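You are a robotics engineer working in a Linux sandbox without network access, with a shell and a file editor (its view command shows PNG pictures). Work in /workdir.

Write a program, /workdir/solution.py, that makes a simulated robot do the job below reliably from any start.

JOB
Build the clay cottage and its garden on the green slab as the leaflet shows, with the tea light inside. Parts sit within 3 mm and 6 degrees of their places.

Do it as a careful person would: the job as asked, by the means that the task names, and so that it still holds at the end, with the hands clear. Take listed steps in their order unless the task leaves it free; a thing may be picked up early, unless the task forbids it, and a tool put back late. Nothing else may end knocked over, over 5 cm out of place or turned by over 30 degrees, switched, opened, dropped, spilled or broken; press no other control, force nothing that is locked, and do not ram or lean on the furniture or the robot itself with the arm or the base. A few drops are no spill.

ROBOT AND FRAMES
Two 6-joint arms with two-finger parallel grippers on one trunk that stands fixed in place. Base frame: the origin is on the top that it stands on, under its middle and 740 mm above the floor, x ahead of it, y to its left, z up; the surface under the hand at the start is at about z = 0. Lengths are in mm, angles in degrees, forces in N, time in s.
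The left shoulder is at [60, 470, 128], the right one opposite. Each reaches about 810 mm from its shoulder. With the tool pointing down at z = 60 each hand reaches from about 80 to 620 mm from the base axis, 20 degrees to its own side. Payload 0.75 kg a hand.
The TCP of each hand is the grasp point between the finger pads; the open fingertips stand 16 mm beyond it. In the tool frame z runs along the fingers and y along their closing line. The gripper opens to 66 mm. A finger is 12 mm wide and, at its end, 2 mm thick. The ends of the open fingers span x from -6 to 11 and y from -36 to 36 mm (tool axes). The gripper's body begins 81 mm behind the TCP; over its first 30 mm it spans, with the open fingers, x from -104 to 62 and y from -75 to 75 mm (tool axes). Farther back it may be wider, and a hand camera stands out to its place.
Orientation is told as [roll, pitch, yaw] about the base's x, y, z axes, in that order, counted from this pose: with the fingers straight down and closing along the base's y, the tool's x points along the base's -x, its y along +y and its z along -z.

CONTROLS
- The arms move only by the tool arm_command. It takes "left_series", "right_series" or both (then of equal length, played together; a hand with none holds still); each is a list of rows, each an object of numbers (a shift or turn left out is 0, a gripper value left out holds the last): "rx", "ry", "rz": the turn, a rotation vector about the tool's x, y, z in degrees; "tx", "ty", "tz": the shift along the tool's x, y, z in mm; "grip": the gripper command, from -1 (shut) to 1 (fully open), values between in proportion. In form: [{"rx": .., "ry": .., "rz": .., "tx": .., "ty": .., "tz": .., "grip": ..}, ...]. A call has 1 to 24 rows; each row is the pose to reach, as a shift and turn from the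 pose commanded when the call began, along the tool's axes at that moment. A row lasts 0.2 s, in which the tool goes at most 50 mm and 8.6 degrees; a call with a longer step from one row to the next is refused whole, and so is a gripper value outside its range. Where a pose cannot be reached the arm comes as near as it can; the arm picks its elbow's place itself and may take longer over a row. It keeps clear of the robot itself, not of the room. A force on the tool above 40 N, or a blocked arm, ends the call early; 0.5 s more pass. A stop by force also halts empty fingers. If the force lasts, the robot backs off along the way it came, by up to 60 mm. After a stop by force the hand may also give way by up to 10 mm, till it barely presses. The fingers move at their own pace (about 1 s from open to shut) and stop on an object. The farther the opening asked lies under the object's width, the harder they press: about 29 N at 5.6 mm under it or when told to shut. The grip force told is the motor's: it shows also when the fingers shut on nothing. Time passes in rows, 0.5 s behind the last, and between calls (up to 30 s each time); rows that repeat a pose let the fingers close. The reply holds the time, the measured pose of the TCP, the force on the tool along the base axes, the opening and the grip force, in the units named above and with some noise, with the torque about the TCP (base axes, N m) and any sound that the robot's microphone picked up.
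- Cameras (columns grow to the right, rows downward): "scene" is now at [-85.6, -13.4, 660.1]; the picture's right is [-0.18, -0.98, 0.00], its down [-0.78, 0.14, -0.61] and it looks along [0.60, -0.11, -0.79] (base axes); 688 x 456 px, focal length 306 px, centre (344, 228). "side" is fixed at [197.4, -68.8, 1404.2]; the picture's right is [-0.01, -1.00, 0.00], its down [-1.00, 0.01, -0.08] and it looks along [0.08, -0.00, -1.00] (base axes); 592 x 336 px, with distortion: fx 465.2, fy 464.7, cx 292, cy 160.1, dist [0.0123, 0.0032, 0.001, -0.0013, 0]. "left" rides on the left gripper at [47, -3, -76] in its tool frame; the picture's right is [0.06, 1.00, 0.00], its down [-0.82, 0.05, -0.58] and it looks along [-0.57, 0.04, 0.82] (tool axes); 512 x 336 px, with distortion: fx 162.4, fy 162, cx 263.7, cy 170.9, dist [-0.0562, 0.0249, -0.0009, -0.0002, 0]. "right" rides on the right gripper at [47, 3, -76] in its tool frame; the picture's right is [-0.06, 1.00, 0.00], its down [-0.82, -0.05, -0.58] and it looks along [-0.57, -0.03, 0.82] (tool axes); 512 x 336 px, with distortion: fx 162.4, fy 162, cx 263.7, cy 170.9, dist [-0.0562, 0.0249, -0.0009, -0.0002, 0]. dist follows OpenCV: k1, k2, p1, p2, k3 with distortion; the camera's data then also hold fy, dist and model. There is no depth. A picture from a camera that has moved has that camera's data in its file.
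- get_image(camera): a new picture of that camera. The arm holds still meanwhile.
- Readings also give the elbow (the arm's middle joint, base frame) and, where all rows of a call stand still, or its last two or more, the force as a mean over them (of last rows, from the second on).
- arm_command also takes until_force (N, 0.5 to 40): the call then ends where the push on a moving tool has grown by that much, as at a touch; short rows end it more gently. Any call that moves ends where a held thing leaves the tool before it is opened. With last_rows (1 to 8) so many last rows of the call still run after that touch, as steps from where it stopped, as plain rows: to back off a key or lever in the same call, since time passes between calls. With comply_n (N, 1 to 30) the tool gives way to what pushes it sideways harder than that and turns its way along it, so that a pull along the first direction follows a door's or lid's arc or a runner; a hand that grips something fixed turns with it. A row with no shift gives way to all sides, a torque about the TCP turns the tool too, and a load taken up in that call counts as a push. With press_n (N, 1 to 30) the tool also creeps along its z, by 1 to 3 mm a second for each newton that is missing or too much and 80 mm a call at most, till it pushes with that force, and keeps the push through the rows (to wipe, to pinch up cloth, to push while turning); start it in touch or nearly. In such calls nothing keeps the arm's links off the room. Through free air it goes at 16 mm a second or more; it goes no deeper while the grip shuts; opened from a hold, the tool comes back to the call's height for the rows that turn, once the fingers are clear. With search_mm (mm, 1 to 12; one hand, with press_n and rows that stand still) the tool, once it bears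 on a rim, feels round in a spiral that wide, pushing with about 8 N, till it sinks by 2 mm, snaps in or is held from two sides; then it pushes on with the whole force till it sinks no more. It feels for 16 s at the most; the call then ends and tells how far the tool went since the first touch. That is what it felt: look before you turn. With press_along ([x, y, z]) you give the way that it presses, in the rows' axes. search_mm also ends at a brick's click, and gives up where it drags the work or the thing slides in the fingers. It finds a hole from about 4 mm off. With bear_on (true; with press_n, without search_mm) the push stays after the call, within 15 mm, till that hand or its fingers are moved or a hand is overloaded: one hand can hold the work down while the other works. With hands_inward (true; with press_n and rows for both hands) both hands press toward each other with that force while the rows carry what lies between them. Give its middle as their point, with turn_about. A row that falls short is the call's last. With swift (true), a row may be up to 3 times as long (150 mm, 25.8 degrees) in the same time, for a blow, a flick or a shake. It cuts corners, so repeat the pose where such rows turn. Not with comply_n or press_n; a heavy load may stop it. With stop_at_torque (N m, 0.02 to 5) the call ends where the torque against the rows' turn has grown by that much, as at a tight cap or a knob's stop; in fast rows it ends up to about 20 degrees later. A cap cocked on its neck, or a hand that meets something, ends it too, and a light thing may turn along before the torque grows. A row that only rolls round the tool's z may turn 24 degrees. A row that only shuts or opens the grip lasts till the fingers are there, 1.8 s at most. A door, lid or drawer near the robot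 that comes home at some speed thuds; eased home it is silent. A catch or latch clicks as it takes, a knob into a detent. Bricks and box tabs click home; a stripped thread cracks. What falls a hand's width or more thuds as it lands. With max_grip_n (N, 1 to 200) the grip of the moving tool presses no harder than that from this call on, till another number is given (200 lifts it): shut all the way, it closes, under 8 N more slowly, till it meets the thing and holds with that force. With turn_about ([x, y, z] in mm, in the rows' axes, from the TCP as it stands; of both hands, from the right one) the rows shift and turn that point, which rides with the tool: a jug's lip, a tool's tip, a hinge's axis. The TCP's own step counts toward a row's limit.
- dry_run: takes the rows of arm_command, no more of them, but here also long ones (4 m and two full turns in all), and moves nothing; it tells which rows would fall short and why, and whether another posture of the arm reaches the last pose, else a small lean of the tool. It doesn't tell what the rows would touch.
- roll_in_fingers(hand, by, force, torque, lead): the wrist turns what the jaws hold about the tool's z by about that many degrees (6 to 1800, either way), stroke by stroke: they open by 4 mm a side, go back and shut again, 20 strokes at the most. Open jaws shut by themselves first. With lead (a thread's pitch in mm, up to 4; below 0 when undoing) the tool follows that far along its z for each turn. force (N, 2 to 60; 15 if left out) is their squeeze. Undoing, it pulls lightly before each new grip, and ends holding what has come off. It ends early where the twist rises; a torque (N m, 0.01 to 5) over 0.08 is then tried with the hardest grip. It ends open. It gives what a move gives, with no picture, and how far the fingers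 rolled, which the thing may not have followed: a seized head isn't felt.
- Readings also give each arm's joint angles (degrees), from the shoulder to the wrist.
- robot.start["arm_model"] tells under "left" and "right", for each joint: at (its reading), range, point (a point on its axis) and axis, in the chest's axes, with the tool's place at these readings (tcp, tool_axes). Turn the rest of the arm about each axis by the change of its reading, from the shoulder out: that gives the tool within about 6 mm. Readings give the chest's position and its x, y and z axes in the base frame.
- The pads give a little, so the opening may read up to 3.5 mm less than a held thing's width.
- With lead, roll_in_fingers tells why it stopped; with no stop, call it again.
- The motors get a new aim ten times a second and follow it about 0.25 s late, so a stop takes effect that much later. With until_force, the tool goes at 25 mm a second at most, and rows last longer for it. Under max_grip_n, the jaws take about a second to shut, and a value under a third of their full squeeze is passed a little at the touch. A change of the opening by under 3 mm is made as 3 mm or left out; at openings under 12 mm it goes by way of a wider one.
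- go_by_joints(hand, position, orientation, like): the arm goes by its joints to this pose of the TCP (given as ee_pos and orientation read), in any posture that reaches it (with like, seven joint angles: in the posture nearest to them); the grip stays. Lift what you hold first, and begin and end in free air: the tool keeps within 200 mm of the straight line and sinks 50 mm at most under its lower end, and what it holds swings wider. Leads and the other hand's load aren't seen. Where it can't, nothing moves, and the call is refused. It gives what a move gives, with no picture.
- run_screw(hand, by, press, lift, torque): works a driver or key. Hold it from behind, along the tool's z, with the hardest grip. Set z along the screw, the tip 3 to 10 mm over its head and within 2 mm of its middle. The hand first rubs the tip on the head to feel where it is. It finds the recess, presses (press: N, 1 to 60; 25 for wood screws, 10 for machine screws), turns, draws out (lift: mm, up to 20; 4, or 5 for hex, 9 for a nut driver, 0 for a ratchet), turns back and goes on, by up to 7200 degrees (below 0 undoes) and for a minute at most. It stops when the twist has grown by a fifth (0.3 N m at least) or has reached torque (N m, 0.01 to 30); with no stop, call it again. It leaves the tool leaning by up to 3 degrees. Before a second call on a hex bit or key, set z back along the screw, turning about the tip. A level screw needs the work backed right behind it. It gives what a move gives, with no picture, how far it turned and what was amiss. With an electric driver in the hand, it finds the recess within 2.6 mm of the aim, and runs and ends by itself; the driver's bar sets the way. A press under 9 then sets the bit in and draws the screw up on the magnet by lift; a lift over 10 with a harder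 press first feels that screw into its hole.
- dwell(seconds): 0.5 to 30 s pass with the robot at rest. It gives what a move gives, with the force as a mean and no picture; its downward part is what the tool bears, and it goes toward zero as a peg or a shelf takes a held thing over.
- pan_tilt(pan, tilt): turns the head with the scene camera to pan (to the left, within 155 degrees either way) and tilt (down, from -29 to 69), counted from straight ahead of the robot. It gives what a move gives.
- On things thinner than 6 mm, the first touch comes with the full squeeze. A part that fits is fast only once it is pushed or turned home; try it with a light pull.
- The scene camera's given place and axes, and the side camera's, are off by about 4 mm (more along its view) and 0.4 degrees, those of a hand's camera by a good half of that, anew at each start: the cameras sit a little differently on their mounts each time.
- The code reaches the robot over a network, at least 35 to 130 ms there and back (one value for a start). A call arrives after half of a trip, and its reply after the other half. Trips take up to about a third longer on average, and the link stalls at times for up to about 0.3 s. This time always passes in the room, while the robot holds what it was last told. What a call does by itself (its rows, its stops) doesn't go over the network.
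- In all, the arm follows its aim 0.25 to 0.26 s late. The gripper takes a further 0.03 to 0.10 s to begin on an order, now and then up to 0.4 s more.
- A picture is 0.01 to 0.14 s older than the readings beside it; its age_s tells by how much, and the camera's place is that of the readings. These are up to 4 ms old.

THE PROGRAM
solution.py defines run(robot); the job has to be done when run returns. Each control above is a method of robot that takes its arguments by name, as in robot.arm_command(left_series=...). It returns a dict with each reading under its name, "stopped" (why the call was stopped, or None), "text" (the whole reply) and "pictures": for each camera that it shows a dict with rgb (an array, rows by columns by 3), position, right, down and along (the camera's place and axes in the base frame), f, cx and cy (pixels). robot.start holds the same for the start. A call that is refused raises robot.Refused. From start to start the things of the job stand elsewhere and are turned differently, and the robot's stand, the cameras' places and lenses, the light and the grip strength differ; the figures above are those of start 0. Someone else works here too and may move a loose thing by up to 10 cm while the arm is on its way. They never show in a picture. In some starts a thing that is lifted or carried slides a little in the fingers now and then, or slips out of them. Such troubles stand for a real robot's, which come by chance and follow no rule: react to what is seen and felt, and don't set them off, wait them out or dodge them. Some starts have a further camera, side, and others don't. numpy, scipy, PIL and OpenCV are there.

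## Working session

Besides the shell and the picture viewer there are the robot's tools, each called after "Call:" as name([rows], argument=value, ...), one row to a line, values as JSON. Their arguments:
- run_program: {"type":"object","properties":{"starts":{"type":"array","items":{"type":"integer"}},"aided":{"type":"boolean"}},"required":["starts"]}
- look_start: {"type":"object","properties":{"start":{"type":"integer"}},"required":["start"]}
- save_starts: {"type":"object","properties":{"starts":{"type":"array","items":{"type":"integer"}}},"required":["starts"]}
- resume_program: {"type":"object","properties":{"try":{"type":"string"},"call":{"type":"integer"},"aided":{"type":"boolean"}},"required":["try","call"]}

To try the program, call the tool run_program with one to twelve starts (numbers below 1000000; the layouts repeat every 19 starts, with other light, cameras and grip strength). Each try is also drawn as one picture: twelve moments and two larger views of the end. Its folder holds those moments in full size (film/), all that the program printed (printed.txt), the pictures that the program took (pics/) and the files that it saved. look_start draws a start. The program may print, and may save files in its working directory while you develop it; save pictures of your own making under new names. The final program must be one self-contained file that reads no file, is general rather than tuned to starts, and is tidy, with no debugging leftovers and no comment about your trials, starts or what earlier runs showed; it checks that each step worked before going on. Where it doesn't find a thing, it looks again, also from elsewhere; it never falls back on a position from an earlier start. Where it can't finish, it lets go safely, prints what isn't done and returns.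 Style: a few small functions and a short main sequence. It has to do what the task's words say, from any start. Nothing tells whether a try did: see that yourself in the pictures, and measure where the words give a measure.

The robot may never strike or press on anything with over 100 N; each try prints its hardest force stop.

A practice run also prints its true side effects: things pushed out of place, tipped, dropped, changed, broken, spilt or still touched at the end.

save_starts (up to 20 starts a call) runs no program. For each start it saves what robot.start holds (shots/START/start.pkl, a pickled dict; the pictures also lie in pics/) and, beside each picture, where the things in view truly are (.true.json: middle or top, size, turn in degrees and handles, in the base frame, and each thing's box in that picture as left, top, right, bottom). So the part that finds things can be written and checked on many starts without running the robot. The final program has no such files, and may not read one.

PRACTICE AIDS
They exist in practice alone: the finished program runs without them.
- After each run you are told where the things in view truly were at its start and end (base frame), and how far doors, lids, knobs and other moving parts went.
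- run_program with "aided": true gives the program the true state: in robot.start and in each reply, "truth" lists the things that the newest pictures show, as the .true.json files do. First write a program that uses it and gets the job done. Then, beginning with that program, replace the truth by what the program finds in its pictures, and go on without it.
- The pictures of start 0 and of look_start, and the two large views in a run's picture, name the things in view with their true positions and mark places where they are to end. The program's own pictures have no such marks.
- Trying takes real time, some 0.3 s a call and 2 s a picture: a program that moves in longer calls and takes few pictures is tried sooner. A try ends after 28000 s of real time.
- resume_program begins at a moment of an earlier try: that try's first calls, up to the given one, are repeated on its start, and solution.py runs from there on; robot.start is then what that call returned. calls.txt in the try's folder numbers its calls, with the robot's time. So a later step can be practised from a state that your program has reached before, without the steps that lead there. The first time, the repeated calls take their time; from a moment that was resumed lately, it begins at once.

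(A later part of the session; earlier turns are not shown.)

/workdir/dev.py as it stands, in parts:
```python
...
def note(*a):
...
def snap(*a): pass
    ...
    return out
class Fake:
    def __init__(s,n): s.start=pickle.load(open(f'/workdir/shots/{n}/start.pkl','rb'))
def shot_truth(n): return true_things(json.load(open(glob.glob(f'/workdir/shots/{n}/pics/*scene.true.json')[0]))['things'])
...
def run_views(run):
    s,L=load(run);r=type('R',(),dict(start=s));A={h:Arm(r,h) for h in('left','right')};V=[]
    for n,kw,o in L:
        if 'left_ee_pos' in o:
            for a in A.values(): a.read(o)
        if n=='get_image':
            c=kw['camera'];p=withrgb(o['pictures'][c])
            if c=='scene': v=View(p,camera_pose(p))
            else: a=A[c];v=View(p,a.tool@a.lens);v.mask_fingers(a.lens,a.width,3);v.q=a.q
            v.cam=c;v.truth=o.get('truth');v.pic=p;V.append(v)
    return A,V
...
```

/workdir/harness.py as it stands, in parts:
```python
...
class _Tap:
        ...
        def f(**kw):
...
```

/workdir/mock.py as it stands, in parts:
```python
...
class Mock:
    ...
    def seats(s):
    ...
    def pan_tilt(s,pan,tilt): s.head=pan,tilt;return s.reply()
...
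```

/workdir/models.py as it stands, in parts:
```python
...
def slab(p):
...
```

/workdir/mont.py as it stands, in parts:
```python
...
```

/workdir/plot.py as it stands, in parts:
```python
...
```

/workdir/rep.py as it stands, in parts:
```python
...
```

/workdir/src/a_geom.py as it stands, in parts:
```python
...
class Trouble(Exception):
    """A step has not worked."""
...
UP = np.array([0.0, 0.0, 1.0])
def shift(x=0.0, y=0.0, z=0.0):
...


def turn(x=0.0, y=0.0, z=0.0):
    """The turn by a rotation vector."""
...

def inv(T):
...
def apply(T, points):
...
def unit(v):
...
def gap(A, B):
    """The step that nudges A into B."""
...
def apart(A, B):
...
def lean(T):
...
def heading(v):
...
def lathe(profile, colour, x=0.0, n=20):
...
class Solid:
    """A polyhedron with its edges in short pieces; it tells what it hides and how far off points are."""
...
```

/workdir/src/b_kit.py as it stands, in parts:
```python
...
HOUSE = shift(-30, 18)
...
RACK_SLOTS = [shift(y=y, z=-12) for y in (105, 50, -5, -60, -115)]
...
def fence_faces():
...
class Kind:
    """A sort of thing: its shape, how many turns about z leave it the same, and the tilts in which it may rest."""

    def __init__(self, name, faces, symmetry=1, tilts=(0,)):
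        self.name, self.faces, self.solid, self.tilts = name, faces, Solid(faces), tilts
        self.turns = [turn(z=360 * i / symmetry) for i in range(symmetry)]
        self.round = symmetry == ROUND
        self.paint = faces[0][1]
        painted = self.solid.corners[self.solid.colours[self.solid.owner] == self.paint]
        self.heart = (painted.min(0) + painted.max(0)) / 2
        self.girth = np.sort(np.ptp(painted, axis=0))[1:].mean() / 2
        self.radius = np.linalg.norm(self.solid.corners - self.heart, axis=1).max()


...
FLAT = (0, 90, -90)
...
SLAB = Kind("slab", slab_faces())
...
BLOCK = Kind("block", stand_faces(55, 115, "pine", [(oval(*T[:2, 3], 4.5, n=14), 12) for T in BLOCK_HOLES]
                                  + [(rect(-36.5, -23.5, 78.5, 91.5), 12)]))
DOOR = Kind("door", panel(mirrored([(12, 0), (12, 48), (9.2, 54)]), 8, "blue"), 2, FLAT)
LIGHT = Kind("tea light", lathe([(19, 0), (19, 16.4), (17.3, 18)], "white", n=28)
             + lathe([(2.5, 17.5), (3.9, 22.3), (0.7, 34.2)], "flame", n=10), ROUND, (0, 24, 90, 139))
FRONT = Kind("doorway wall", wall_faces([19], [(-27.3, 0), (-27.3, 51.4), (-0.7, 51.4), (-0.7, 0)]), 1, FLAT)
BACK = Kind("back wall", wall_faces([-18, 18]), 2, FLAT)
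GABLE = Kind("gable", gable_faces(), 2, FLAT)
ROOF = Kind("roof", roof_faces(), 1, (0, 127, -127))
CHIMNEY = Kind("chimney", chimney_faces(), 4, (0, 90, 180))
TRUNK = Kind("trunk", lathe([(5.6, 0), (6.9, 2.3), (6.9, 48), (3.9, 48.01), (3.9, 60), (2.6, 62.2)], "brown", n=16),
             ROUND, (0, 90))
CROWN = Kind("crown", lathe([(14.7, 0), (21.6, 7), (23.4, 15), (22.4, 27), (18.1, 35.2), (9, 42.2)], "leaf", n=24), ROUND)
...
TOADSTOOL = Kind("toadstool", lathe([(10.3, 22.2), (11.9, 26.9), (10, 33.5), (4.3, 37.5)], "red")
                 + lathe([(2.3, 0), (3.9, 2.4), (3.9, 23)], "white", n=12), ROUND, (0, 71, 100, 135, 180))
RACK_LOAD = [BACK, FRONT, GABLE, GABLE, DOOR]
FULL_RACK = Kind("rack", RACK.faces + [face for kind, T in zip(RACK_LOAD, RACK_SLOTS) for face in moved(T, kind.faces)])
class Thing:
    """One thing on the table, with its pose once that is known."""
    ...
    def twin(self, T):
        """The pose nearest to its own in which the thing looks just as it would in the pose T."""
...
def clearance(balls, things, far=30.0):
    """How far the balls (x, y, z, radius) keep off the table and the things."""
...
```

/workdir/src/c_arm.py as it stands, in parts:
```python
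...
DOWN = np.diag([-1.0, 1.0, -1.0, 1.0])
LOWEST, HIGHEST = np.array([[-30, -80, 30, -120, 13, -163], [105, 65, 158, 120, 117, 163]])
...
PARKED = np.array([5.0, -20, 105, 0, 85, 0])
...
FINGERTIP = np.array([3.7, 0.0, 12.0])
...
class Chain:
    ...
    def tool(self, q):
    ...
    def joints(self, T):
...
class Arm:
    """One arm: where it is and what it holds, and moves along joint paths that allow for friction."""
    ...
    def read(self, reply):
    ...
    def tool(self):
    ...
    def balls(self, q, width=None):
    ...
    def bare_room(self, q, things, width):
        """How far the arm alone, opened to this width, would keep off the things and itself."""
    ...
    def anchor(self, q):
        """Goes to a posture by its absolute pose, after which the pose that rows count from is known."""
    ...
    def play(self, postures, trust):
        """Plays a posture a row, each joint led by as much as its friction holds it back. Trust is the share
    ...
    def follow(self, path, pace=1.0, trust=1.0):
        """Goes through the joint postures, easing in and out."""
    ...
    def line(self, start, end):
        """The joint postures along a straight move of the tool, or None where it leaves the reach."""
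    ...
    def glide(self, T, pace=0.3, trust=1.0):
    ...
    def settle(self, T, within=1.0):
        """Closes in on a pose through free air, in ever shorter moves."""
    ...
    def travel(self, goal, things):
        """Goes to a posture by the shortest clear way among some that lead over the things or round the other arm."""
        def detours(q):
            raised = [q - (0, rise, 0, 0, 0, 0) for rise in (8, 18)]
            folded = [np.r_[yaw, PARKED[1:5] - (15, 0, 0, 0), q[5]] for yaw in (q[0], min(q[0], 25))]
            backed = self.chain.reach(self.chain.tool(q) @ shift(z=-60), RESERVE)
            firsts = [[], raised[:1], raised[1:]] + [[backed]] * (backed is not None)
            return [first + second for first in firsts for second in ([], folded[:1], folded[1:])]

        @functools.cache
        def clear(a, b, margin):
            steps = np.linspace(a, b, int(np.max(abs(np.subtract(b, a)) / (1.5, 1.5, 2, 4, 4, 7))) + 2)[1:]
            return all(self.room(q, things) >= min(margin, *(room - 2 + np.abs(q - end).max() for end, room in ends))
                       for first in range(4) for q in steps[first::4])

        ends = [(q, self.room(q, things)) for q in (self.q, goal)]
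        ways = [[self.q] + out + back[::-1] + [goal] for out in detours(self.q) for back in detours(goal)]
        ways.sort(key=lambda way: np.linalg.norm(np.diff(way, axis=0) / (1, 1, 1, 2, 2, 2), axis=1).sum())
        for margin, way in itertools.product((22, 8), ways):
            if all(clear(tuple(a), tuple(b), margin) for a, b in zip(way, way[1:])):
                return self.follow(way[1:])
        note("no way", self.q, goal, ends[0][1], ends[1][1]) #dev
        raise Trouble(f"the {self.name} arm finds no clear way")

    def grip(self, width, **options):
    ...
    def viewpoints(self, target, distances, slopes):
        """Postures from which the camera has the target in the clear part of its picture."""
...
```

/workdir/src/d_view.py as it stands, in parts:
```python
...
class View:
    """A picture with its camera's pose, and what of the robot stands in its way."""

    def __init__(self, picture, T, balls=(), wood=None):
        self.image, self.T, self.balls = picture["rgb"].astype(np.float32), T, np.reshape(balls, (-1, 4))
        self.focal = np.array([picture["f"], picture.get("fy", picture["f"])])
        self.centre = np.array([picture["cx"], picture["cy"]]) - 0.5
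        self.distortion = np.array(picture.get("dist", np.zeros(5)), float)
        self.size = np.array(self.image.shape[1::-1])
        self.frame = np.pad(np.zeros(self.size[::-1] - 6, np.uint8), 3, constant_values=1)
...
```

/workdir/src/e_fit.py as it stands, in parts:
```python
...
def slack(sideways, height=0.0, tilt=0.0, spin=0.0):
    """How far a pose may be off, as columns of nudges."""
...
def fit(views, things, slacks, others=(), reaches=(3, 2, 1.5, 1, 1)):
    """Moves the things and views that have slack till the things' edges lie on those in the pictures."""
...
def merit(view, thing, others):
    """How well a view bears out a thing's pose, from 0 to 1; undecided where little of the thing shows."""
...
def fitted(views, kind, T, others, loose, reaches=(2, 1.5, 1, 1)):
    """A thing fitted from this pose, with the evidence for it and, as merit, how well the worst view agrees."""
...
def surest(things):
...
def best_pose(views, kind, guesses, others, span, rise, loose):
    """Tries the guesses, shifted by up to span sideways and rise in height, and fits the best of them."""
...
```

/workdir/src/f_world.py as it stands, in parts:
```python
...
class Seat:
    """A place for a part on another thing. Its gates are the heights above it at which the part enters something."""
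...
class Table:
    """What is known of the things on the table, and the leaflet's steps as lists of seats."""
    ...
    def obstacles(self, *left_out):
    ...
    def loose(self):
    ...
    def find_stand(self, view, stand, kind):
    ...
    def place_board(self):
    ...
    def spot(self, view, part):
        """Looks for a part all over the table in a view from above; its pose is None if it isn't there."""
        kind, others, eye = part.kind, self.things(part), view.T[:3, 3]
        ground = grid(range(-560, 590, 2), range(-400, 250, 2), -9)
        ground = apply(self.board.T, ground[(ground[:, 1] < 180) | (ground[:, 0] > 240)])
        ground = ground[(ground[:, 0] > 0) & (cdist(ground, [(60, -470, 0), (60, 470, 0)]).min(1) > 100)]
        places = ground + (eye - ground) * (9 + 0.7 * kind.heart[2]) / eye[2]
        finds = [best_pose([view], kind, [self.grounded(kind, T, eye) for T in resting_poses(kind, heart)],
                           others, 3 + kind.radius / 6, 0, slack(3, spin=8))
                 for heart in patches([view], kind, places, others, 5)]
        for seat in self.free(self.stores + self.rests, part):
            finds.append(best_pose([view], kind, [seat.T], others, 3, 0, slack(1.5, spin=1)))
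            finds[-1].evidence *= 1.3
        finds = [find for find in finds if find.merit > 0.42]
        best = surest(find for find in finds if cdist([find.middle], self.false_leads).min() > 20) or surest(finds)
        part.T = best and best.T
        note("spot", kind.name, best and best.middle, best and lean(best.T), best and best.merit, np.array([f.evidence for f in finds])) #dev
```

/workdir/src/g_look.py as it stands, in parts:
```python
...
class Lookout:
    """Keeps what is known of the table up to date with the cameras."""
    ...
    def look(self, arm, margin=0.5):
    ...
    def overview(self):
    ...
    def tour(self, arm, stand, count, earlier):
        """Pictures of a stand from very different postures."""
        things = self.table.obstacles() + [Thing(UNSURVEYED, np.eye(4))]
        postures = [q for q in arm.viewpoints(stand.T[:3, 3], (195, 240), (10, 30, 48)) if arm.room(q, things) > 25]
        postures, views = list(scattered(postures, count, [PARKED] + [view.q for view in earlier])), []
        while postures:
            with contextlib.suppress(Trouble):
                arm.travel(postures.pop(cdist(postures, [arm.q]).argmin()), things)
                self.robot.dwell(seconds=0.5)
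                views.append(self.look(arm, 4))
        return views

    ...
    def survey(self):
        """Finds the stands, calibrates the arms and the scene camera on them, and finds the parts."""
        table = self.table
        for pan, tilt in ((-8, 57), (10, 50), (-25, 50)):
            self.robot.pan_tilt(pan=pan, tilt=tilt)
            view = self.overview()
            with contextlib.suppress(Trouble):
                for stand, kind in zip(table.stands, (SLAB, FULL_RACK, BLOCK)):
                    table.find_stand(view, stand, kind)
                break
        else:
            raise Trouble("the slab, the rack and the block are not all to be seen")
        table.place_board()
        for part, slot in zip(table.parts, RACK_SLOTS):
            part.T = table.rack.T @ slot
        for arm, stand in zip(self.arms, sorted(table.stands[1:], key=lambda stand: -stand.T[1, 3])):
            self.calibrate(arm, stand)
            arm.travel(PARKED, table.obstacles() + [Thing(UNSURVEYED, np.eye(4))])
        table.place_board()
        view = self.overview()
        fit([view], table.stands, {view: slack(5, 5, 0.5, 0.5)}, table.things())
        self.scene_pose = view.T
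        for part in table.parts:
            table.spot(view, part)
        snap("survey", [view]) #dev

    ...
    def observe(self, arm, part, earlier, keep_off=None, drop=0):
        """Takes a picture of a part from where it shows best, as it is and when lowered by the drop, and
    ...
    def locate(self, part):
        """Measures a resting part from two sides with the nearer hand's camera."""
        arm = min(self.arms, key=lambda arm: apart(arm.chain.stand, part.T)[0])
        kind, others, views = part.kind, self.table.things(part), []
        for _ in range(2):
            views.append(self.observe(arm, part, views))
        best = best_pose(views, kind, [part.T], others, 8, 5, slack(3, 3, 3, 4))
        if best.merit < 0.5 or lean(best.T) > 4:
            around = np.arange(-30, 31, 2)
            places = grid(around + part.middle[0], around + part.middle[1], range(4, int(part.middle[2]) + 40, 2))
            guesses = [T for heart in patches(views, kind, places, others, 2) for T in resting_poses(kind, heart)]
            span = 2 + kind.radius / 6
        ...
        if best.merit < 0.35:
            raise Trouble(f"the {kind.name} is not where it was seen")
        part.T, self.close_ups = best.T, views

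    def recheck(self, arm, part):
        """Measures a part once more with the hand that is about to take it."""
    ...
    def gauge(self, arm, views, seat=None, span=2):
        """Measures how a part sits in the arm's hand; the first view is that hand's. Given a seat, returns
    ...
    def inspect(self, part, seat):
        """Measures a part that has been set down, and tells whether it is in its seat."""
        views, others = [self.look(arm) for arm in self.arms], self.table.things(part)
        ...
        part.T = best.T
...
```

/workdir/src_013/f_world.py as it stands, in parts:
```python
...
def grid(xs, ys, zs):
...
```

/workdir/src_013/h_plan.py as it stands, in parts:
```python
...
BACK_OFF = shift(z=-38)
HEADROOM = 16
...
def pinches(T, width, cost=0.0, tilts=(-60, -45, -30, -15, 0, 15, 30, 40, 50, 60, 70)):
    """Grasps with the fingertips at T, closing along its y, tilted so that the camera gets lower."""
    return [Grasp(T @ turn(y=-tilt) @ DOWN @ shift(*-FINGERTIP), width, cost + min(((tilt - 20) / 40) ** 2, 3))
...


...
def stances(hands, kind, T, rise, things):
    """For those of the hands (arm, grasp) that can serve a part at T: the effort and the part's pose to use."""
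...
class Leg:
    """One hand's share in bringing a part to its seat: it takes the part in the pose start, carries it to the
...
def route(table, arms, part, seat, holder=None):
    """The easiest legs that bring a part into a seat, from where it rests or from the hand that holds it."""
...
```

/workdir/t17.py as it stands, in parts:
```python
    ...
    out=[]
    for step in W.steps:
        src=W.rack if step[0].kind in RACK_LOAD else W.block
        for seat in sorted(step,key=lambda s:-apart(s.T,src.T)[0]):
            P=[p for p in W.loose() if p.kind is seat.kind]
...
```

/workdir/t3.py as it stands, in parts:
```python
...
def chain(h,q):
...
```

```bash
cd /workdir && cp -r src src_016 && python rep.py <<'EOF'
<<<< src/b_kit.py
    """A sort of thing: its shape, how many turns about z leave it the same, and the tilts in which it may rest."""
====
    """A sort of thing: its shape, how many turns about z leave it the same, and the tilts in which it may rest."""

    freedom = np.ones(6)
>>>>
<<<<
FENCE = Kind("fence", fence_faces(), 2, FLAT)
====
CROWN.freedom = np.repeat([1, 0], 3)  # Its outline doesn't tell how it is turned.
FENCE = Kind("fence", fence_faces(), 2, FLAT)
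>>>>
<<<<
        self.kind, self.solid, self.T = kind, kind.solid, T
====
        self.kind, self.solid, self.freedom, self.T = kind, kind.solid, kind.freedom, T
        self.tries = 0
>>>>
<<<< src/c_arm.py
FOOT = Solid(lathe([(116, 0), (116, 92), (92, 115), (84, 190), (60, 260)], "grey"))
====
FOOT = Solid(lathe([(100, 0), (111, 25), (118, 50), (116, 88), (55, 260)], "grey"))
>>>>
<<<<
        for first in range(0, len(aims), 20):
            start, part = inv(self.nominal.tool(self.aim)), aims[first:first + 20]
====
        for first in range(0, len(aims), 22):
            start, part = inv(self.nominal.tool(self.aim)), aims[first:first + 22]
>>>>
<<<<
        """Goes to a posture by the shortest clear way among some that lead over the things or round the other arm."""
====
        """Goes to a posture by a clear way, if it can by one that leads plainly over the things or round the other arm."""
>>>>
<<<<
        ways.sort(key=lambda way: np.linalg.norm(np.diff(way, axis=0) / (1, 1, 1, 2, 2, 2), axis=1).sum())
...
        raise Trouble(f"the {self.name} arm finds no clear way")
====
        for margin, way in itertools.product((22, 8), sorted(ways, key=length)):
            if all(clear(tuple(a), tuple(b), margin) for a, b in zip(way, way[1:])):
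                return self.follow(way[1:])
        note("no plain way", self.name, self.q, goal, ends[0][1], ends[1][1]) #dev
        self.follow(winding_way(self.q, goal, lambda a, b: clear(tuple(a), tuple(b), 12))[1:], 0.6)
>>>>
<<<<
def between(balls, others, padding=0.0):
====
def length(way):
    return np.linalg.norm(np.diff(way, axis=0) / (1, 1, 1, 2, 2, 2), axis=1).sum()


def winding_way(start, goal, clear):
    """A clear way between two postures, grown at random from both ends."""
    random, trees = np.random.default_rng(0), ([[start]], [[goal]])
    for i in range(1500):
        via = random.uniform(LOWEST, HIGHEST)
        way = min(trees[i % 2], key=lambda way: length([way[-1], via]))
        way = way + [way[-1] + (via - way[-1]) * min(1, 25 / length([way[-1], via]))]
        if clear(*way[-2:]):
            trees[i % 2].append(way)
            other = min(trees[1 - i % 2], key=lambda other: length([other[-1], way[-1]]))
            if clear(way[-1], other[-1]):
                return other + way[::-1] if i % 2 else way + other[::-1]
    raise Trouble("the arm finds no clear way")


def between(balls, others, padding=0.0):
>>>>
<<<< src/d_view.py
    """A picture with its camera's pose, and what of the robot stands in its way."""
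====
    """A picture with its camera's pose, and what of the robot stands in its way."""

    freedom = np.ones(6)
>>>>
<<<< src/e_fit.py
    place = {item: slice(6 * i, 6 * i + 6) for i, item in enumerate(slacks)}
====
    slacks = {item: loose * item.freedom for item, loose in slacks.items()}
    place = {item: slice(6 * i, 6 * i + 6) for i, item in enumerate(slacks)}
>>>>
<<<< src/f_world.py
        self.kind, self.base, self.place, self.gates = kind, base, place, gates

    @property
    def T(self):
        return self.base.T @ self.place
====
        self.kind, self.base, self.place, self.gates = kind, base, place, gates
        self.depth = max(gates, default=0)

    @property
    def T(self):
        return self.base.T @ self.place

    def holds(self, part):
        placed = Thing(self.kind, part.twin(self.T))
        return np.linalg.norm(placed.middle - part.middle) < 2.2 and apart(placed.T, part.T)[1] < 5
>>>>
<<<<
            [Seat(ROOF, slab, HOUSE @ shift(z=42), 40)],
====
            [Seat(ROOF, slab, HOUSE @ shift(z=42), 40, 6)],
>>>>
<<<<
        self.built, self.false_leads = {}, [np.zeros(3)]
====
        self.built, self.false_leads = {}, []
>>>>
<<<<
    def free(self, seats, part):
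====
    def unfilled(self):
        """The empty seats in the leaflet's order; within a step, the one that lies behind the others comes first."""
        def remoteness(seat):
            source = self.rack if seat.kind in RACK_LOAD else self.block
            return source.T is not None and apart(self.slab.T @ seat.place, source.T)[0]

        return [seat for step in self.steps for seat in sorted(step, key=remoteness)[::-1] if seat not in self.built]

    def free(self, seats, part):
>>>>
<<<<
    def carry_along(self, stand, before):
====
    def clear_spots(self, part, attitude=np.eye(4)):
        """Places on the board, as near to the middle of its front as can be, where a part in this attitude has room."""
        things, spots = self.obstacles(part, self.board), []
        places = sorted(grid(range(-150, 290, 20), range(-135, 120, 20), 0), key=lambda p: np.hypot(p[0], p[1] + 135))
        for yaw in range(0, 1 if part.kind.round and lean(attitude) < 1 else 360, 45):
            T = turn(z=yaw) @ attitude
            dots = apply(T, part.solid.dots)
            foot = np.r_[dots.mean(0)[:2], dots[:, 2].min()]
            for place in places:
                there = dots - foot + place
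                if abs(there[:, 1]).max() < 155 and clearance(np.insert(apply(self.board.T, there), 3, 0, 1), things) > 8:
                    spots.append(Seat(part.kind, self.board, shift(*place - foot) @ T))
                    break
        return spots

    def carry_along(self, stand, before):
>>>>
<<<<
        """Looks for a part all over the table in a view from above; its pose is None if it isn't there."""
====
        """Looks for a part all over the table in a view from above, and tells whether it is there."""
>>>>
<<<<
        finds = [find for find in finds if find.merit > 0.42]
...
        note("spot", kind.name, best and best.middle, best and lean(best.T), best and best.merit, np.array([f.evidence for f in finds])) #dev
====
        best = surest(find for find in finds if find.merit > 0.42
                      and all(np.linalg.norm(find.middle - lead) > 20 for lead in self.false_leads))
        note("spot", kind.name, best and best.middle, best and lean(best.T), best and best.merit, np.array([f.evidence for f in finds])) #dev
        if best:
            part.T = best.T
        return bool(best)
>>>>
<<<< src/g_look.py
    def tour(self, arm, stand, count, earlier):
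        """Pictures of a stand from very different postures."""
====
    def tour(self, arm, place, count, earlier=()):
        """Pictures of a place from very different postures."""
>>>>
<<<<
        postures = [q for q in arm.viewpoints(stand.T[:3, 3], (195, 240), (10, 30, 48)) if arm.room(q, things) > 25]
====
        postures = [q for q in arm.viewpoints(place, (195, 240), (10, 30, 48)) if arm.room(q, things) > 25]
>>>>
<<<<
        for count in (7, 4, 4):
            for view in self.tour(arm, slab, count, views):
====
        arm.chain = arm.nominal
        for count in (7, 4, 4):
            for view in self.tour(arm, slab.T[:3, 3], count, views):
>>>>
<<<<
        beside = self.tour(arm, stand, 3, views)
====
        beside = self.tour(arm, stand.T[:3, 3], 3, views)
>>>>
<<<<
    def survey(self):
...
        table.place_board()
        for part, slot in zip(table.parts, RACK_SLOTS):
====
    def survey(self, pan, tilt):
        """Finds the stands, calibrates the arms and the scene camera on them, and finds the parts."""
        self.robot.pan_tilt(pan=pan, tilt=tilt)
        table, view = self.table, self.overview()
        for stand, kind in zip(table.stands, (SLAB, FULL_RACK, BLOCK)):
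            table.find_stand(view, stand, kind)
        table.place_board()
        for part, slot in zip(table.parts, RACK_SLOTS):
>>>>
<<<<
        fit([view], table.stands, {view: slack(5, 5, 0.5, 0.5)}, table.things())
====
        if merit(view, table.slab, table.things()) < 0.45:
            raise Trouble("the slab has moved")
        fit([view], table.stands, {view: slack(5, 5, 0.5, 0.5)}, table.things())
>>>>
<<<<
    def refresh(self, *doubted):
====
    def refresh(self):
>>>>
<<<<
                if part in doubted or part.T is None or merit(view, part, table.things()) < 0.38:
                    table.spot(view, part)
        snap("refresh", [view]) #dev
====
                if part.T is None or merit(view, part, table.things()) < 0.38:
                    table.spot(view, part)
        snap("refresh", [view]) #dev

    def seek(self, part):
        """Looks all over the table with the hand cameras for a part that the scene camera doesn't show."""
        for arm in self.arms[::-1]:
            for place in grid((450, 250), arm.chain.side * np.array([-60, -300]), 9):
                if any(self.table.spot(view, part) for view in self.tour(arm, place, 2)):
                    return
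            arm.travel(PARKED, self.table.obstacles())
        self.table.false_leads.clear()
        raise Trouble(f"the {part.kind.name} is not to be seen")
>>>>
<<<<
        if best.merit < 0.35:
            raise Trouble(f"the {kind.name} is not where it was seen")
====
        if best.merit < 0.35:
            self.table.false_leads.append(part.middle)
            part.T = None
            raise Trouble(f"the {kind.name} is not where it was seen")
>>>>
<<<<
        if merit(view, part, others) < 0.3:
====
        if merit(view, part, others) < 0.4:
>>>>
<<<<
            base = seat.base.T
====
            note("stand merit", np.array([merit(view, stand, others + [part]) for view in views]), gap(before, stand.T)[[0, 1, 5]]) #dev
            if max(merit(view, stand, others + [part]) for view in views) < 0.42:
                stand.T = before
                raise Trouble(f"the {stand.kind.name} has moved")
            base = seat.base.T
>>>>
<<<<
        guesses = [tip @ turn(y=a) @ inv(tip) @ tool @ arm.hold for a in np.arange(-(span // 3), span // 3 + 1) * 7]
        best = best_pose(views, part.kind, guesses, others, span, span, loose)
====
        best = None
        for reach in (span, 12):
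            if not best or best.merit < 0.47:
                swings = sorted(7 * np.arange(-(reach // 3), reach // 3 + 1), key=abs)
                guesses = [tip @ turn(y=a) @ inv(tip) @ tool @ arm.hold for a in swings]
                best = surest([best, best_pose(views, part.kind, guesses, others, reach, reach, loose)])
>>>>
<<<<
        if best.merit < 0.15:
====
        if best.merit < 0.3:
>>>>
<<<<
        """Measures a part that has been set down, and tells whether it is in its seat."""
====
        """Measures a part that has been set into a seat, from further sides unless it plainly sits there."""
>>>>
<<<<
        distance, angle = apart(part.twin(seat.T), part.T)
        return best.merit > 0.4 and distance < 2.2 and angle < 5
====
        if best.merit < 0.4 or not seat.holds(part):
            self.locate(part)

    def review(self):
        """Looks the work over from all round, and strikes off the outer parts that it doesn't show in their seats."""
        table, views = self.table, []
        for arm in self.arms:
            views += self.tour(arm, table.slab.T[:3, 3] + 40 * UP, 3)
            arm.travel(PARKED, table.obstacles())
        fit(views, [table.slab], dict.fromkeys(views, slack(1.5, 1, 0.3, 0.5)), table.things())
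        for seat in sum(table.steps[3:], []):
            part = table.built[seat]
            found = fitted(views, part.kind, part.T, table.things(part), slack(1.5, 1.5, 2, 2))
            note("review", part.kind.name, gap(np.eye(4), inv(found.twin(seat.T)) @ found.T), found.evidence, np.array([merit(view, found, table.things(part)) for view in views])) #dev
            if max(merit(view, found, table.things(part)) for view in views) < 0.46 or not seat.holds(found):
                del table.built[seat]
        snap("review", views) #dev
>>>>
<<<< src/h_plan.py
NARROWEST_OPENING = 9
...
def effort(arm, grasp, T, rise, things):
====


class Grasp:
    """The tool's pose in a part's frame, the part's width between the fingers, how much the grasp is to be
    avoided, and the openings with which the fingers may come and go, from wide to narrow."""

    def __init__(self, T, width, cost=0.0, plays=(22, 15, 9)):
        self.T, self.width, self.cost = T, width, cost
        self.openings = np.minimum(width + np.array(plays), 66)


def pinches(T, width, cost=0.0, tilts=(-60, -45, -30, -15, 0, 15, 30, 40, 50, 60, 70)):
    """Grasps with the fingertips at T, closing along its y, tilted so that the camera gets lower."""
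    return [Grasp(T @ turn(y=-tilt) @ DOWN @ shift(*-FINGERTIP), width, cost + min(((tilt - 20) / 40) ** 2, 3))
            for tilt in tilts]


def nips(x, z, width, plays=(9,)):
    """Grasps with the very tips across a strip of a plate that lies flat."""
    return [Grasp(shift(x, 0, z) @ turn(z=yaw) @ turn(y=side * tilt) @ DOWN @ shift(*-FINGERTIP - 3 * UP), width, 10, plays)
            for yaw in (90, -90) for side in (1, -1) for tilt in (70, 90, 110)]


ABOUT = [np.eye(4), turn(z=180)]
LEVEL = (-100, -80, 85, 100)
UPTURNED = range(120, 241, 20)
GRASPS = {
    DOOR: pinches(shift(z=41), 8) + nips(0, 40, 24) + nips(0, 14, 24),
    LIGHT: pinches(shift(z=13), 38) + pinches(shift(z=8), 38, 6, [*LEVEL, *UPTURNED]),
    FRONT: [grasp for S in ABOUT for x, z, cost in ((9, 51, 0), (30, 53, 2), (-32, 54, 3))
            for grasp in pinches(shift(x, 0, z) @ S, 8, cost)] + nips(-42.1, 30, 29.7) + nips(28.1, 22, 57.7),
    BACK: [grasp for x, z, cost in ((0, 47, 0), (29, 52, 2), (-29, 52, 2))
           for grasp in pinches(shift(x, 0, z), 8, cost)] + nips(52.3, 51, 9.3, (5,)),
    GABLE: [grasp for x, z, cost in ((0, 66, 0), (22, 57, 2), (-22, 57, 2))
            for grasp in pinches(shift(x, 0, z), 8, cost)] + nips(41.3, 20, 9.3, (5,)),
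    ROOF: [grasp for S in ABOUT for grasp in pinches(shift(z=53) @ S, 22, 0, range(-45, 50, 15))],
    CHIMNEY: pinches(shift(z=22.5), 20) + pinches(shift(z=22.5), 20, 2, LEVEL) + pinches(shift(z=6), 12, 4, UPTURNED),
    TRUNK: pinches(shift(z=37), 14) + pinches(shift(z=12), 14, 6, [*LEVEL, *UPTURNED]),
    CROWN: pinches(shift(z=19), 46),
    FENCE: [grasp for x in range(-28, 29, 14) for grasp in pinches(shift(x, 0, 30), 6, abs(x) / 14)] + nips(0, 22, 64),
    TOADSTOOL: pinches(shift(z=26), 24) + pinches(shift(z=9), 8, 4, UPTURNED),
}
STEADY = (ROOF, CROWN, LIGHT)


def effort(arm, grasp, T, rise, things):
>>>>
<<<<
        room = min(room, arm.bare_room(q, things, grasp.width + NARROWEST_OPENING))
====
        room = min(room, arm.bare_room(q, things, grasp.openings[-1]))
>>>>
<<<<
    serving = functools.cache(lambda place: stances(hands, kind, place.T, place.gates[0] + HEADROOM, things))
====
    rests += table.clear_spots(part) if kind in STEADY else []
    serving = functools.cache(lambda place: stances(hands, kind, place.T, place.depth + HEADROOM, things))
>>>>
EOF
cat > src/i_work.py <<'EOF'


# ---------------------------------------------------------------- building

class Builder:
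    """Picks the parts up and sets them into their seats."""

    def __init__(self, robot):
        self.arms = left, right = Arm(robot, "left"), Arm(robot, "right")
        left.other, right.other = right, left
        self.table, self.mishaps = Table(), (Trouble, robot.Refused)
        self.lookout = Lookout(robot, self.arms, self.table)

    @property
    def holder(self):
        """The arm that holds a part, with the grasp that it has on it by now."""
        return next(((arm, Grasp(inv(arm.hold), arm.grasp.width)) for arm in self.arms if arm.held), None)

    def feel(self, arm):
        """Checks by the fingers' opening that the part is still between them."""
        part = arm.held
        part.T = arm.tool @ arm.hold
        if abs(arm.width - arm.grasp.width + 1.5) > 3.2:
            arm.held = part.T = None
            raise Trouble(f"the {part.kind.name} is not in the {arm.name} hand")

    def take(self, part, leg):
        """Shuts the leg's hand on the part."""
        arm, grasp, things = leg.arm, leg.grasp, self.table.obstacles(part)
        part.T = Thing(part.kind, leg.start).twin(part.T)
        at, before = (arm.chain.joints(part.T @ grasp.T @ T) for T in (np.eye(4), BACK_OFF))
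        arm.grip(max(grasp.openings, key=lambda width: min(arm.bare_room(at, things, width), 4)))
        arm.travel(before, things + [part])
        self.lookout.recheck(arm, part)
        arm.grasp = grasp
        arm.settle(part.T @ grasp.T)
        note("at grasp", gap(np.eye(4), inv(part.T @ grasp.T) @ arm.tool)) #dev
        arm.grip(0)
        note("shut", arm.width, gap(np.eye(4), inv(part.T @ grasp.T) @ arm.tool)) #dev
        miss = (inv(arm.tool) @ part.T @ grasp.T)[:3, 3] * (1, 0, 1)
        arm.held, arm.hold = part, shift(*miss) @ inv(grasp.T)
        self.feel(arm)

    def let_go(self, arm):
        opening, arm.held, arm.grasp = arm.grasp.openings[-1], None, None
        arm.grip(max(opening, arm.width + 4))
        arm.glide(arm.tool @ BACK_OFF, trust=0)

    def lift(self, arm, rise):
        arm.glide(shift(z=rise) @ arm.tool, 0.15, trust=0)
        self.feel(arm)

    def carry(self, arm, T):
        arm.travel(arm.chain.joints(T @ inv(arm.hold)), self.table.obstacles(arm.held))
        self.feel(arm)

    def withdraw(self):
        """Takes the hands, with what they hold, clear of the things and out of the scene camera's way."""
        for arm in sorted(self.arms, key=lambda arm: bool(arm.held)):
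            with contextlib.suppress(Trouble):
                if arm.held:
                    self.feel(arm)
                for _ in range(3):
                    if arm.held and arm.room(arm.q, self.table.obstacles(arm.held)) < 8:
                        self.lift(arm, 25)
            with contextlib.suppress(Trouble):
                if arm.grasp and not arm.held:
                    self.let_go(arm)
        for arm in sorted(self.arms, key=lambda arm: arm.q[0]):
            if np.abs(arm.q - PARKED).max() > 5:
                arm.travel(PARKED, self.table.obstacles(arm.held))
                arm.anchor(PARKED)
            if arm.held:
                self.feel(arm)
            else:
                arm.grip(66)

    def watch(self, arm, poses):
        """Views of the held part, from its own hand and from the other, which stays clear of the arm as it
        brings the part into these poses."""
        tools = [T @ inv(arm.hold) @ back for T in poses for back in (np.eye(4), BACK_OFF)]
        keep_off = np.vstack([arm.balls(arm.chain.joints(T), arm.grasp.openings[-1]) for T in tools])
        arm.other.grip(66)
        own = self.lookout.look(arm)
        beside = self.lookout.observe(arm.other, arm.held, [own], keep_off, HEADROOM)
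        return [self.lookout.look(arm), beside]

    def wiggle(self, arm, T, width):
        """Rocks the tool about a pose along its closing line, while sweeping slowly across that line."""
        along = unit(T[:3, 1] * (1, 1, 0))
        moves = [width * min(1, (19 - i) / 6) * (-1) ** (i // 2) * along + 2 * np.sin(i * np.pi / 9.5) * np.cross(UP, along)
                 for i in range(20)]
        arm.play([arm.chain.joints(shift(*move) @ T) for move in moves], 0)

    def insert(self, arm, seat, goal):
        """Lines the held part up over each gate of a seat, eases it through, and pushes it home."""
        eyes = self.lookout

        def pose(height):
            return shift(z=height) @ goal @ inv(arm.hold)

        def height():
            note("at", (inv(goal) @ arm.tool @ arm.hold)[:3, 3]) #dev
            return (inv(goal) @ arm.tool @ arm.hold)[2, 3]

        def measure():
            self.feel(arm)
            return eyes.gauge(arm, [eyes.look(arm), eyes.look(arm.other)], seat)

        goal = eyes.gauge(arm, self.watch(arm, [arm.held.T, goal]), seat, 6)
        for gate in seat.gates:
            for push in (4.5, 6, 7.5, 9, 9):
                arm.settle(pose(gate + 3.5), 1.2)
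                note("over gate", gate) #dev
                goal = measure()
                arm.glide(pose(gate - push), 0.05, 0.4)
                if height() > gate - 3.3:
                    self.wiggle(arm, pose(gate - push - 1), 0.55 * push)
                goal = measure()
                if height() < gate - 2.5:
                    break
                arm.glide(pose(gate + 8), 0.15, 0)
            else:
                raise Trouble(f"the {seat.kind.name} doesn't go in")
        for push in (2, 5, 8):
            arm.glide(pose(-push), 0.1, 0)
            goal = measure()
            if height() < 1:
                break

    def set_in(self, leg):
        """Carries the held part to the leg's seat, puts it in and lets go."""
        arm, seat = leg.arm, leg.seat
        goal = Thing(seat.kind, leg.end).twin(seat.T)
        self.carry(arm, shift(z=seat.depth + HEADROOM) @ goal)
        if seat.gates:
            self.insert(arm, seat, goal)
        else:
            arm.settle(shift(z=5) @ goal @ inv(arm.hold), 2)
            arm.glide(shift(z=-3) @ goal @ inv(arm.hold), 0.1, 0)
        self.let_go(arm)

    def put_down(self):
        """Sets the held part down on a clear spot, upright if that can be done."""
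        hand, part = self.holder, self.holder[0].held
        for attitude in (np.eye(4), DOWN @ inv(hand[1].T)):
            for spot in self.table.clear_spots(part, attitude):
                for _, pose in stances([hand], part.kind, spot.T, HEADROOM, self.table.obstacles(part)).values():
                    return self.set_in(Leg(hand, None, pose, spot))
        raise Trouble(f"there is no clear spot for the {part.kind.name}")

    def pass_on(self, part, leg):
        """Does one leg of a part's route."""
        arm, other = leg.arm, leg.arm.other
        if other.held:
            self.take(part, leg)
            self.let_go(other)
            other.travel(PARKED, self.table.obstacles())
        elif not arm.held:
            other.travel(PARKED, self.table.obstacles())
            self.take(part, leg)
            self.lift(arm, 14 + HEADROOM)
        if leg.seat:
            self.set_in(leg)
        else:
            self.carry(arm, leg.end)
            self.lookout.gauge(arm, self.watch(arm, [leg.end]), span=6)

    def bring(self, part, seat):
        """Brings a part into a seat or, if it has to be gripped anew on the way, to where it rests meanwhile."""
        legs = route(self.table, self.arms, part, seat, self.holder)
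        note("route", *[x for leg in legs for x in (leg.arm.name, round(lean(leg.grasp.T @ DOWN) * np.sign(-leg.grasp.T[2, 0])), apply(leg.grasp.T, FINGERTIP).round(), "seat" if leg.seat else ">")]) #dev
        for leg in legs:
            try:
                self.pass_on(part, leg)
            except Trouble:
                leg.grasp.cost += 2
                raise
            if leg.seat:
                return self.lookout.inspect(part, leg.seat)

    def choose(self, seat):
        """The part that is to go into a seat, measured where it rests."""
        parts = [part for part in self.table.loose() if part.kind is seat.kind]
        part = min(parts, key=lambda part: (part.tries // 3, np.inf if part.T is None else apart(part.T, seat.T)[0]))
        part.tries += 1
        if part.T is None:
            self.lookout.seek(part)
        self.lookout.locate(part)
        return part

    def fill(self, seat):
        """Gets a part into a seat, beginning anew from whatever a failed try has left."""
        self.table.false_leads.clear()
        held_for = 0
        for _ in range(10):
            try:
                self.withdraw()
                self.lookout.refresh()
                note("==== FILL", seat.kind.name) #dev
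                held_for = held_for + 1 if self.holder else 0
                if held_for == 2:
                    self.put_down()
                    continue
                part = self.holder[0].held if self.holder else self.choose(seat)
                if not seat.holds(part):
                    self.bring(part, seat)
                if seat.holds(part):
                    part.T, self.table.built[seat] = part.twin(seat.T), part
                    return
            except self.mishaps as mishap:
                print(f"Trying again: {mishap}.")
                note("TROUBLE", mishap) #dev
        raise Trouble(f"the {seat.kind.name} could not be put in its place")

    def get_bearings(self):
        for pan, tilt in ((-8, 57), (5, 52), (-20, 52)):
            try:
                self.withdraw()
                return self.lookout.survey(pan, tilt)
            except self.mishaps as mishap:
                print(f"Looking again: {mishap}.")
                note("TROUBLE", mishap) #dev
        raise Trouble("the kit is not to be made out")

    def build(self):
        for _ in range(3):
            if self.table.unfilled():
                for seat in self.table.unfilled():
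                    self.fill(seat)
                self.withdraw()
                self.lookout.review()

    def finish(self):
        """Puts down whatever is still held, and takes the hands clear."""
        for _ in range(3):
            with contextlib.suppress(*self.mishaps):
                self.withdraw()
                if not self.holder:
                    return
                self.put_down()


def run(robot):
    builder = Builder(robot)
    globals()["_B"] = builder #dev
    try:
        builder.get_bearings()
        builder.build()
    except builder.mishaps as mishap:
        print(f"Stopping: {mishap}.")
    builder.finish()
    missing = [seat.kind.name for seat in builder.table.unfilled()]
    print(f"Not done: {', '.join(missing)}." if missing else "The cottage and its garden are built.")
EOF
sed -i "s/class Fake:/class Fake:\n    Refused=KeyError/; s/type('R',(),dict(start=s))/type('R',(),dict(start=s,Refused=KeyError))/g" dev.py
grep -n "NARROWEST" src/*.py; python - <<'EOF'
import re
s=open('/workdir/t17.py').read()
s=s.replace("""    for step in W.steps:
        src=W.rack if step[0].kind in RACK_LOAD else W.block
        for seat in sorted(step,key=lambda s:-apart(s.T,src.T)[0]):""","""    if 1:
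        for seat in W.unfilled():""")
open('/workdir/t17.py','w').write(s)
EOF
time ./par.sh t17.py 3 17 9 2 15 16
```

```text
17 te:r15 do:l15 ba:l40 do:l15 ga:l40 ga:l30 ro:r30 ch:r100 tr:r15 cr:r15 fe:r30 to:l15 to:l50 to:r30 13s
3 te:l0 do:l15 do:l15 ba:l15 ga:l15 ga:l15 ro:XXXX ch:r30 tr:r30 cr:r40 fe:r0 to:r-60>l120>r15(19s) to:r15 to:r15 30s
9 te:r0 do:r30 ba:l30 do:l30 ga:r50 ga:r40 ro:r15 ch:r15 tr:r15 cr:r30 fe:r50@-14>l40@-14 to:l30 to:r70_r30 to:XXXX(11s) 26s
2 te:r15 do:l15 ba:l15 do:l15 ga:l30 ga:l15 ro:r30 ch:r30 tr:r15 cr:r15 fe:r15 to:l30 to:r120>l15 to:r15 17s
15 te:r15 do:l15 do:l15 ba:l15 ga:l30 ga:l15 ro:r30 ch:r60 tr:r15 cr:r15 fe:r15 to:r15 to:r15 to:r15 13s
16 te:l0 do:l15 ba:l15 do:l15 ga:l30 ga:l15 ro:r30 ch:r60 tr:r15 cr:r15 fe:r15 to:r30 to:r15 to:r15 13s
real	1m0.882s
user	1m53.235s
sys	0m0.400s
```

```bash
cd /workdir && cat > t28.py <<'EOF'
from dev import *
def setup(n):
    B=Builder(Fake(n));W=B.table;th=shot_truth(n)
    for t in W.stands+[W.board]+W.parts:
        u=[u for u in th if u.kind is t.kind]
        if u:
            u=u[0];th.remove(u);t.T=u.T
            if u.tilt>10: t.T=shift(*u.middle)@turn(z=heading(u.T[:,0]))@turn(x=u.tilt)@shift(*-u.solid.middle)
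    return B,W
def nm(h): return h[0].name[0]+'%d'%round(lean(h[1].T@DOWN)*np.sign(-h[1].T[2,0]))
def upto(W,kind):
    for seat in W.unfilled():
        if seat.kind is kind: return seat
        p=[p for p in W.loose() if p.kind is seat.kind][0];p.T=seat.T;W.built[seat]=p
if __name__=='__main__':
    B,W=setup(3);seat=upto(W,ROOF);p=W.parts[5];H=list(itertools.product(B.arms,GRASPS[ROOF]));print(seat.T[:3,3],heading(seat.T[:,0]),p.T[:3,3],heading(p.T[:,0]))
    print('seat',[nm(h) for h in stances(H,ROOF,seat.T,56,W.obstacles(p))]);print('start',[nm(h) for h in stances(H,ROOF,p.T,30,W.obstacles(p))])
    for s in W.clear_spots(p): print(s.T[:3,3],heading(s.T[:,0]),[nm(h) for h in stances(H,ROOF,s.T,16,W.obstacles(p))])
    B,W=setup(9);seat=upto(W,TOADSTOOL);H=list(itertools.product(B.arms,GRASPS[TOADSTOOL]));print(W.slab.T[:3,3],heading(W.slab.T[:,0]))
    for p in W.loose(): print(p.middle,lean(p.T),[nm(h) for h in stances(H,TOADSTOOL,p.T,30,W.obstacles(p))])
    for s in W.unfilled(): print(s.T[:3,3],[nm(h) for h in stances(H,TOADSTOOL,s.T,28,W.obstacles())])
EOF
python t28.py
```

```text
[341.25  40.72  71.  ] -14.0 [ 467. -182.    9.] -84.0
seat ['l0', 'l15', 'l30', 'l45', 'l-45', 'l-30', 'l-15', 'l0']
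start ['r-45', 'r-30', 'r-15', 'r0', 'r15', 'r30', 'r-30', 'r-15', 'r0', 'r15', 'r30', 'r45']
[ 436.   -167.83    9.  ] -90.0 ['r-45', 'r-30', 'r-15', 'r0', 'r15', 'r30', 'r-30', 'r-15', 'r0', 'r15', 'r30', 'r45']
[ 433.83 -170.      9.  ] 0.0 ['r-15', 'r0', 'r15', 'r30', 'r45', 'r-45', 'r-30', 'r-15', 'r0', 'r15']
[ 436.   -172.17    9.  ] 90.0 ['r-30', 'r-15', 'r0', 'r15', 'r30', 'r45', 'r-45', 'r-30', 'r-15', 'r0', 'r15', 'r30']
[ 438.17 -170.      9.  ] 180.0 ['r-45', 'r-30', 'r-15', 'r0', 'r15', 'r-15', 'r0', 'r15', 'r30', 'r45']
[357. -35.  29.] 107.0
[ 151. -181.   18.] 8.537736462515939e-07 ['l-45', 'l-30', 'l30', 'l40', 'l50', 'l60', 'r-45', 'r-30', 'r-15', 'r0', 'r15', 'r30', 'r40', 'r50', 'r60']
[ 115. -362.   18.] 0.0 []
[ 132. -228.   13.] 96.00000000000001 ['r70', 'r120', 'r140', 'r-140', 'r-120']
[348.48  54.42  17.  ] ['l-45', 'l-30', 'l-15', 'l0', 'l15', 'l30', 'l40', 'l50', 'l60']
[421.95 -18.28  17.  ] ['l-30', 'l-15', 'l15', 'l30', 'r-30', 'r30', 'r40']
[ 435.33 -103.07   17.  ] ['r-30', 'r-15', 'r0', 'r15', 'r30', 'r40', 'r50']
```

```bash
cd /workdir && python rep.py <<'EOF'
<<<< src/f_world.py
    def clear_spots(self, part, attitude=np.eye(4)):
...
        return spots
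====
    def clear_spots(self, part, attitude=np.eye(4)):
        """Places on the board or before it, near the middle of its front, where a part in this attitude has room."""
        things, spots = self.obstacles(part, self.board), []
        places = sorted(grid(range(-160, 290, 20), range(-255, 120, 20), 0), key=lambda p: np.hypot(p[0], p[1] + 135))
        for yaw in range(0, 1 if part.kind.round and lean(attitude) < 1 else 360, 45):
            T = turn(z=yaw) @ attitude
            dots = apply(T, part.solid.dots)
            foot = np.r_[dots.mean(0)[:2], dots[:, 2].min()]
            for place in places:
                there = dots - foot + place
                on_board, before_it = abs(there[:, 1]).max() < 155, there[:, 1].max() < -175
                if (on_board or before_it) and clearance(np.insert(apply(self.board.T, there), 3, 0, 1), things) > 8:
                    spots.append(Seat(part.kind, self.board, shift(*place - foot - 9 * before_it * UP) @ T))
                    break
        return spots
>>>>
EOF
cat x7.py | head -40; cat > t29.py <<'EOF'
from t28 import *
B,W=setup(9);seat=upto(W,TOADSTOOL);p=W.loose()[1];a=B.arms[1];th=W.obstacles(p)
for g in GRASPS[TOADSTOOL][:11]:
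    R=[]
    for S in TOADSTOOL.turns:
        tool=p.T@S@g.T;Q=np.array([a.chain.joints(T) for T in (tool, shift(z=30) @ tool, tool @ BACK_OFF, tool @ shift(z=-18))])
        m=np.minimum(Q-LOWEST,HIGHEST-Q).min(0);r=[a.bare_room(q,th,33) for q in Q];R.append((min(m.min(),min(r)/4),m,np.array(r),Q[0]))
    print(nm((a,g)),*max(R,key=lambda r:r[0])[1:])
EOF
python t29.py; python t17.py 3
```

```text
import re
def run(robot):
    builder = Builder(robot); globals()["_B"] = builder
    builder.park(); arm = builder.arms[1]
    for w in (33, 66):
      arm.grip(w)
      for z in (10, 26, 60) if w == 33 else (26,):
        for tilt in (-60, -45, -30, -15, 0):
            o = []
            for hd in (0, 20, 40, 63, 85):
                Ts = [shift(60, -470, z) @ turn(z=hd) @ shift(r) @ turn(y=-tilt) @ DOWN @ shift(*-FINGERTIP) for r in range(160, 85, -4)]
                Ts = [arm.nominal.tool(q) for q in np.linspace(PARKED, arm.nominal.joints(Ts[0]), 6)[1:-1]] + Ts
                st = inv(arm.nominal.tool(arm.aim))
                rows = [dict(zip(("tx", "ty", "tz", "rx", "ry", "rz"), map(float, gap(np.eye(4), st @ T)))) for T in Ts]
                t = robot.r.dry_run(right_series=rows)['text']; m = re.search(r'rows? (\d+)', t)
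                k = int(m[1]) - 1 if m else len(Ts)
                o.append('%d%s(%d)' % (160 - 4 * (k - 5), 'b' if 'body' in t else 'j', arm.bare_room(arm.nominal.joints(Ts[k - 1]), [], w) / 4))
            print(w, z, tilt, *o)
r-60 [ 49.25  44.69  27.18 115.88  20.77 160.27] [-28.84 -21.97  -9.84 -19.84] [ 55.75  19.94 130.82   4.11  89.16   2.32]
r-45 [ 40.21  57.16  21.19 119.05  28.97 162.11] [ 10.94 -13.13  23.28  14.43] [ 64.68   7.84 136.81  -0.95  80.34  -0.78]
r-30 [ 40.45  69.52  14.12 119.17  37.17 161.79] [ 12.6  -13.55  30.    29.98] [ 64.43  -5.19 143.88  -0.83  71.3   -1.1 ]
r-15 [ 50.69  54.61   5.75 114.73  44.93 146.9 ] [-48.6  -42.84  -3.12 -27.27] [ 54.31 -20.1  152.25   5.27  62.22  15.26]
r0 [ 41.06  39.16  -1.57 120.    42.13 130.94] [-122.02  -83.04  -72.74  -98.26] [ 63.94 -34.7  159.57   0.    55.13 -32.06]
r15 [ 26.35  50.69   3.36 110.52  44.71  11.85] [-103.01  -75.82  -39.41  -72.71] [ 76.77 -23.96 154.64  -9.48  62.13 151.15]
r30 [ 54.36  66.55  11.96 112.33  37.02  -6.71] [-31.69 -39.78  30.    -1.78] [  50.64   -8.05  146.04    7.67   71.36 -169.71]
r40 [ 56.15  64.17  16.56 111.57  31.87  -8.97] [-14.01 -39.64  30.    11.53] [  48.85    0.83  141.44    8.43   77.16 -171.97]
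r50 [ 57.39  55.61  20.92 111.06  26.51 -10.57] [-13.79 -38.94  30.    21.7 ] [  47.61    9.39  137.08    8.94   83.04 -173.57]
r60 [ 20.79  47.52  24.15 108.63  21.69 -10.7 ] [-18.88 -43.07  20.39  12.27] [ 82.88  17.22 133.85 -11.34  88.3  173.7 ]
r70 [ 20.14  38.75  27.57 108.17  16.33 -11.85] [-18.31 -41.44   4.44   1.89] [ 83.57  25.24 130.18 -11.7   94.05 174.85]
3 te:l0 do:l15 do:l15 ba:l15 ga:l15 ga:l15 ro:r15_l15 ch:r30 tr:r30 cr:r40 fe:r0 to:r-60>l120>r15(17s) to:r15 to:r15 27s
```

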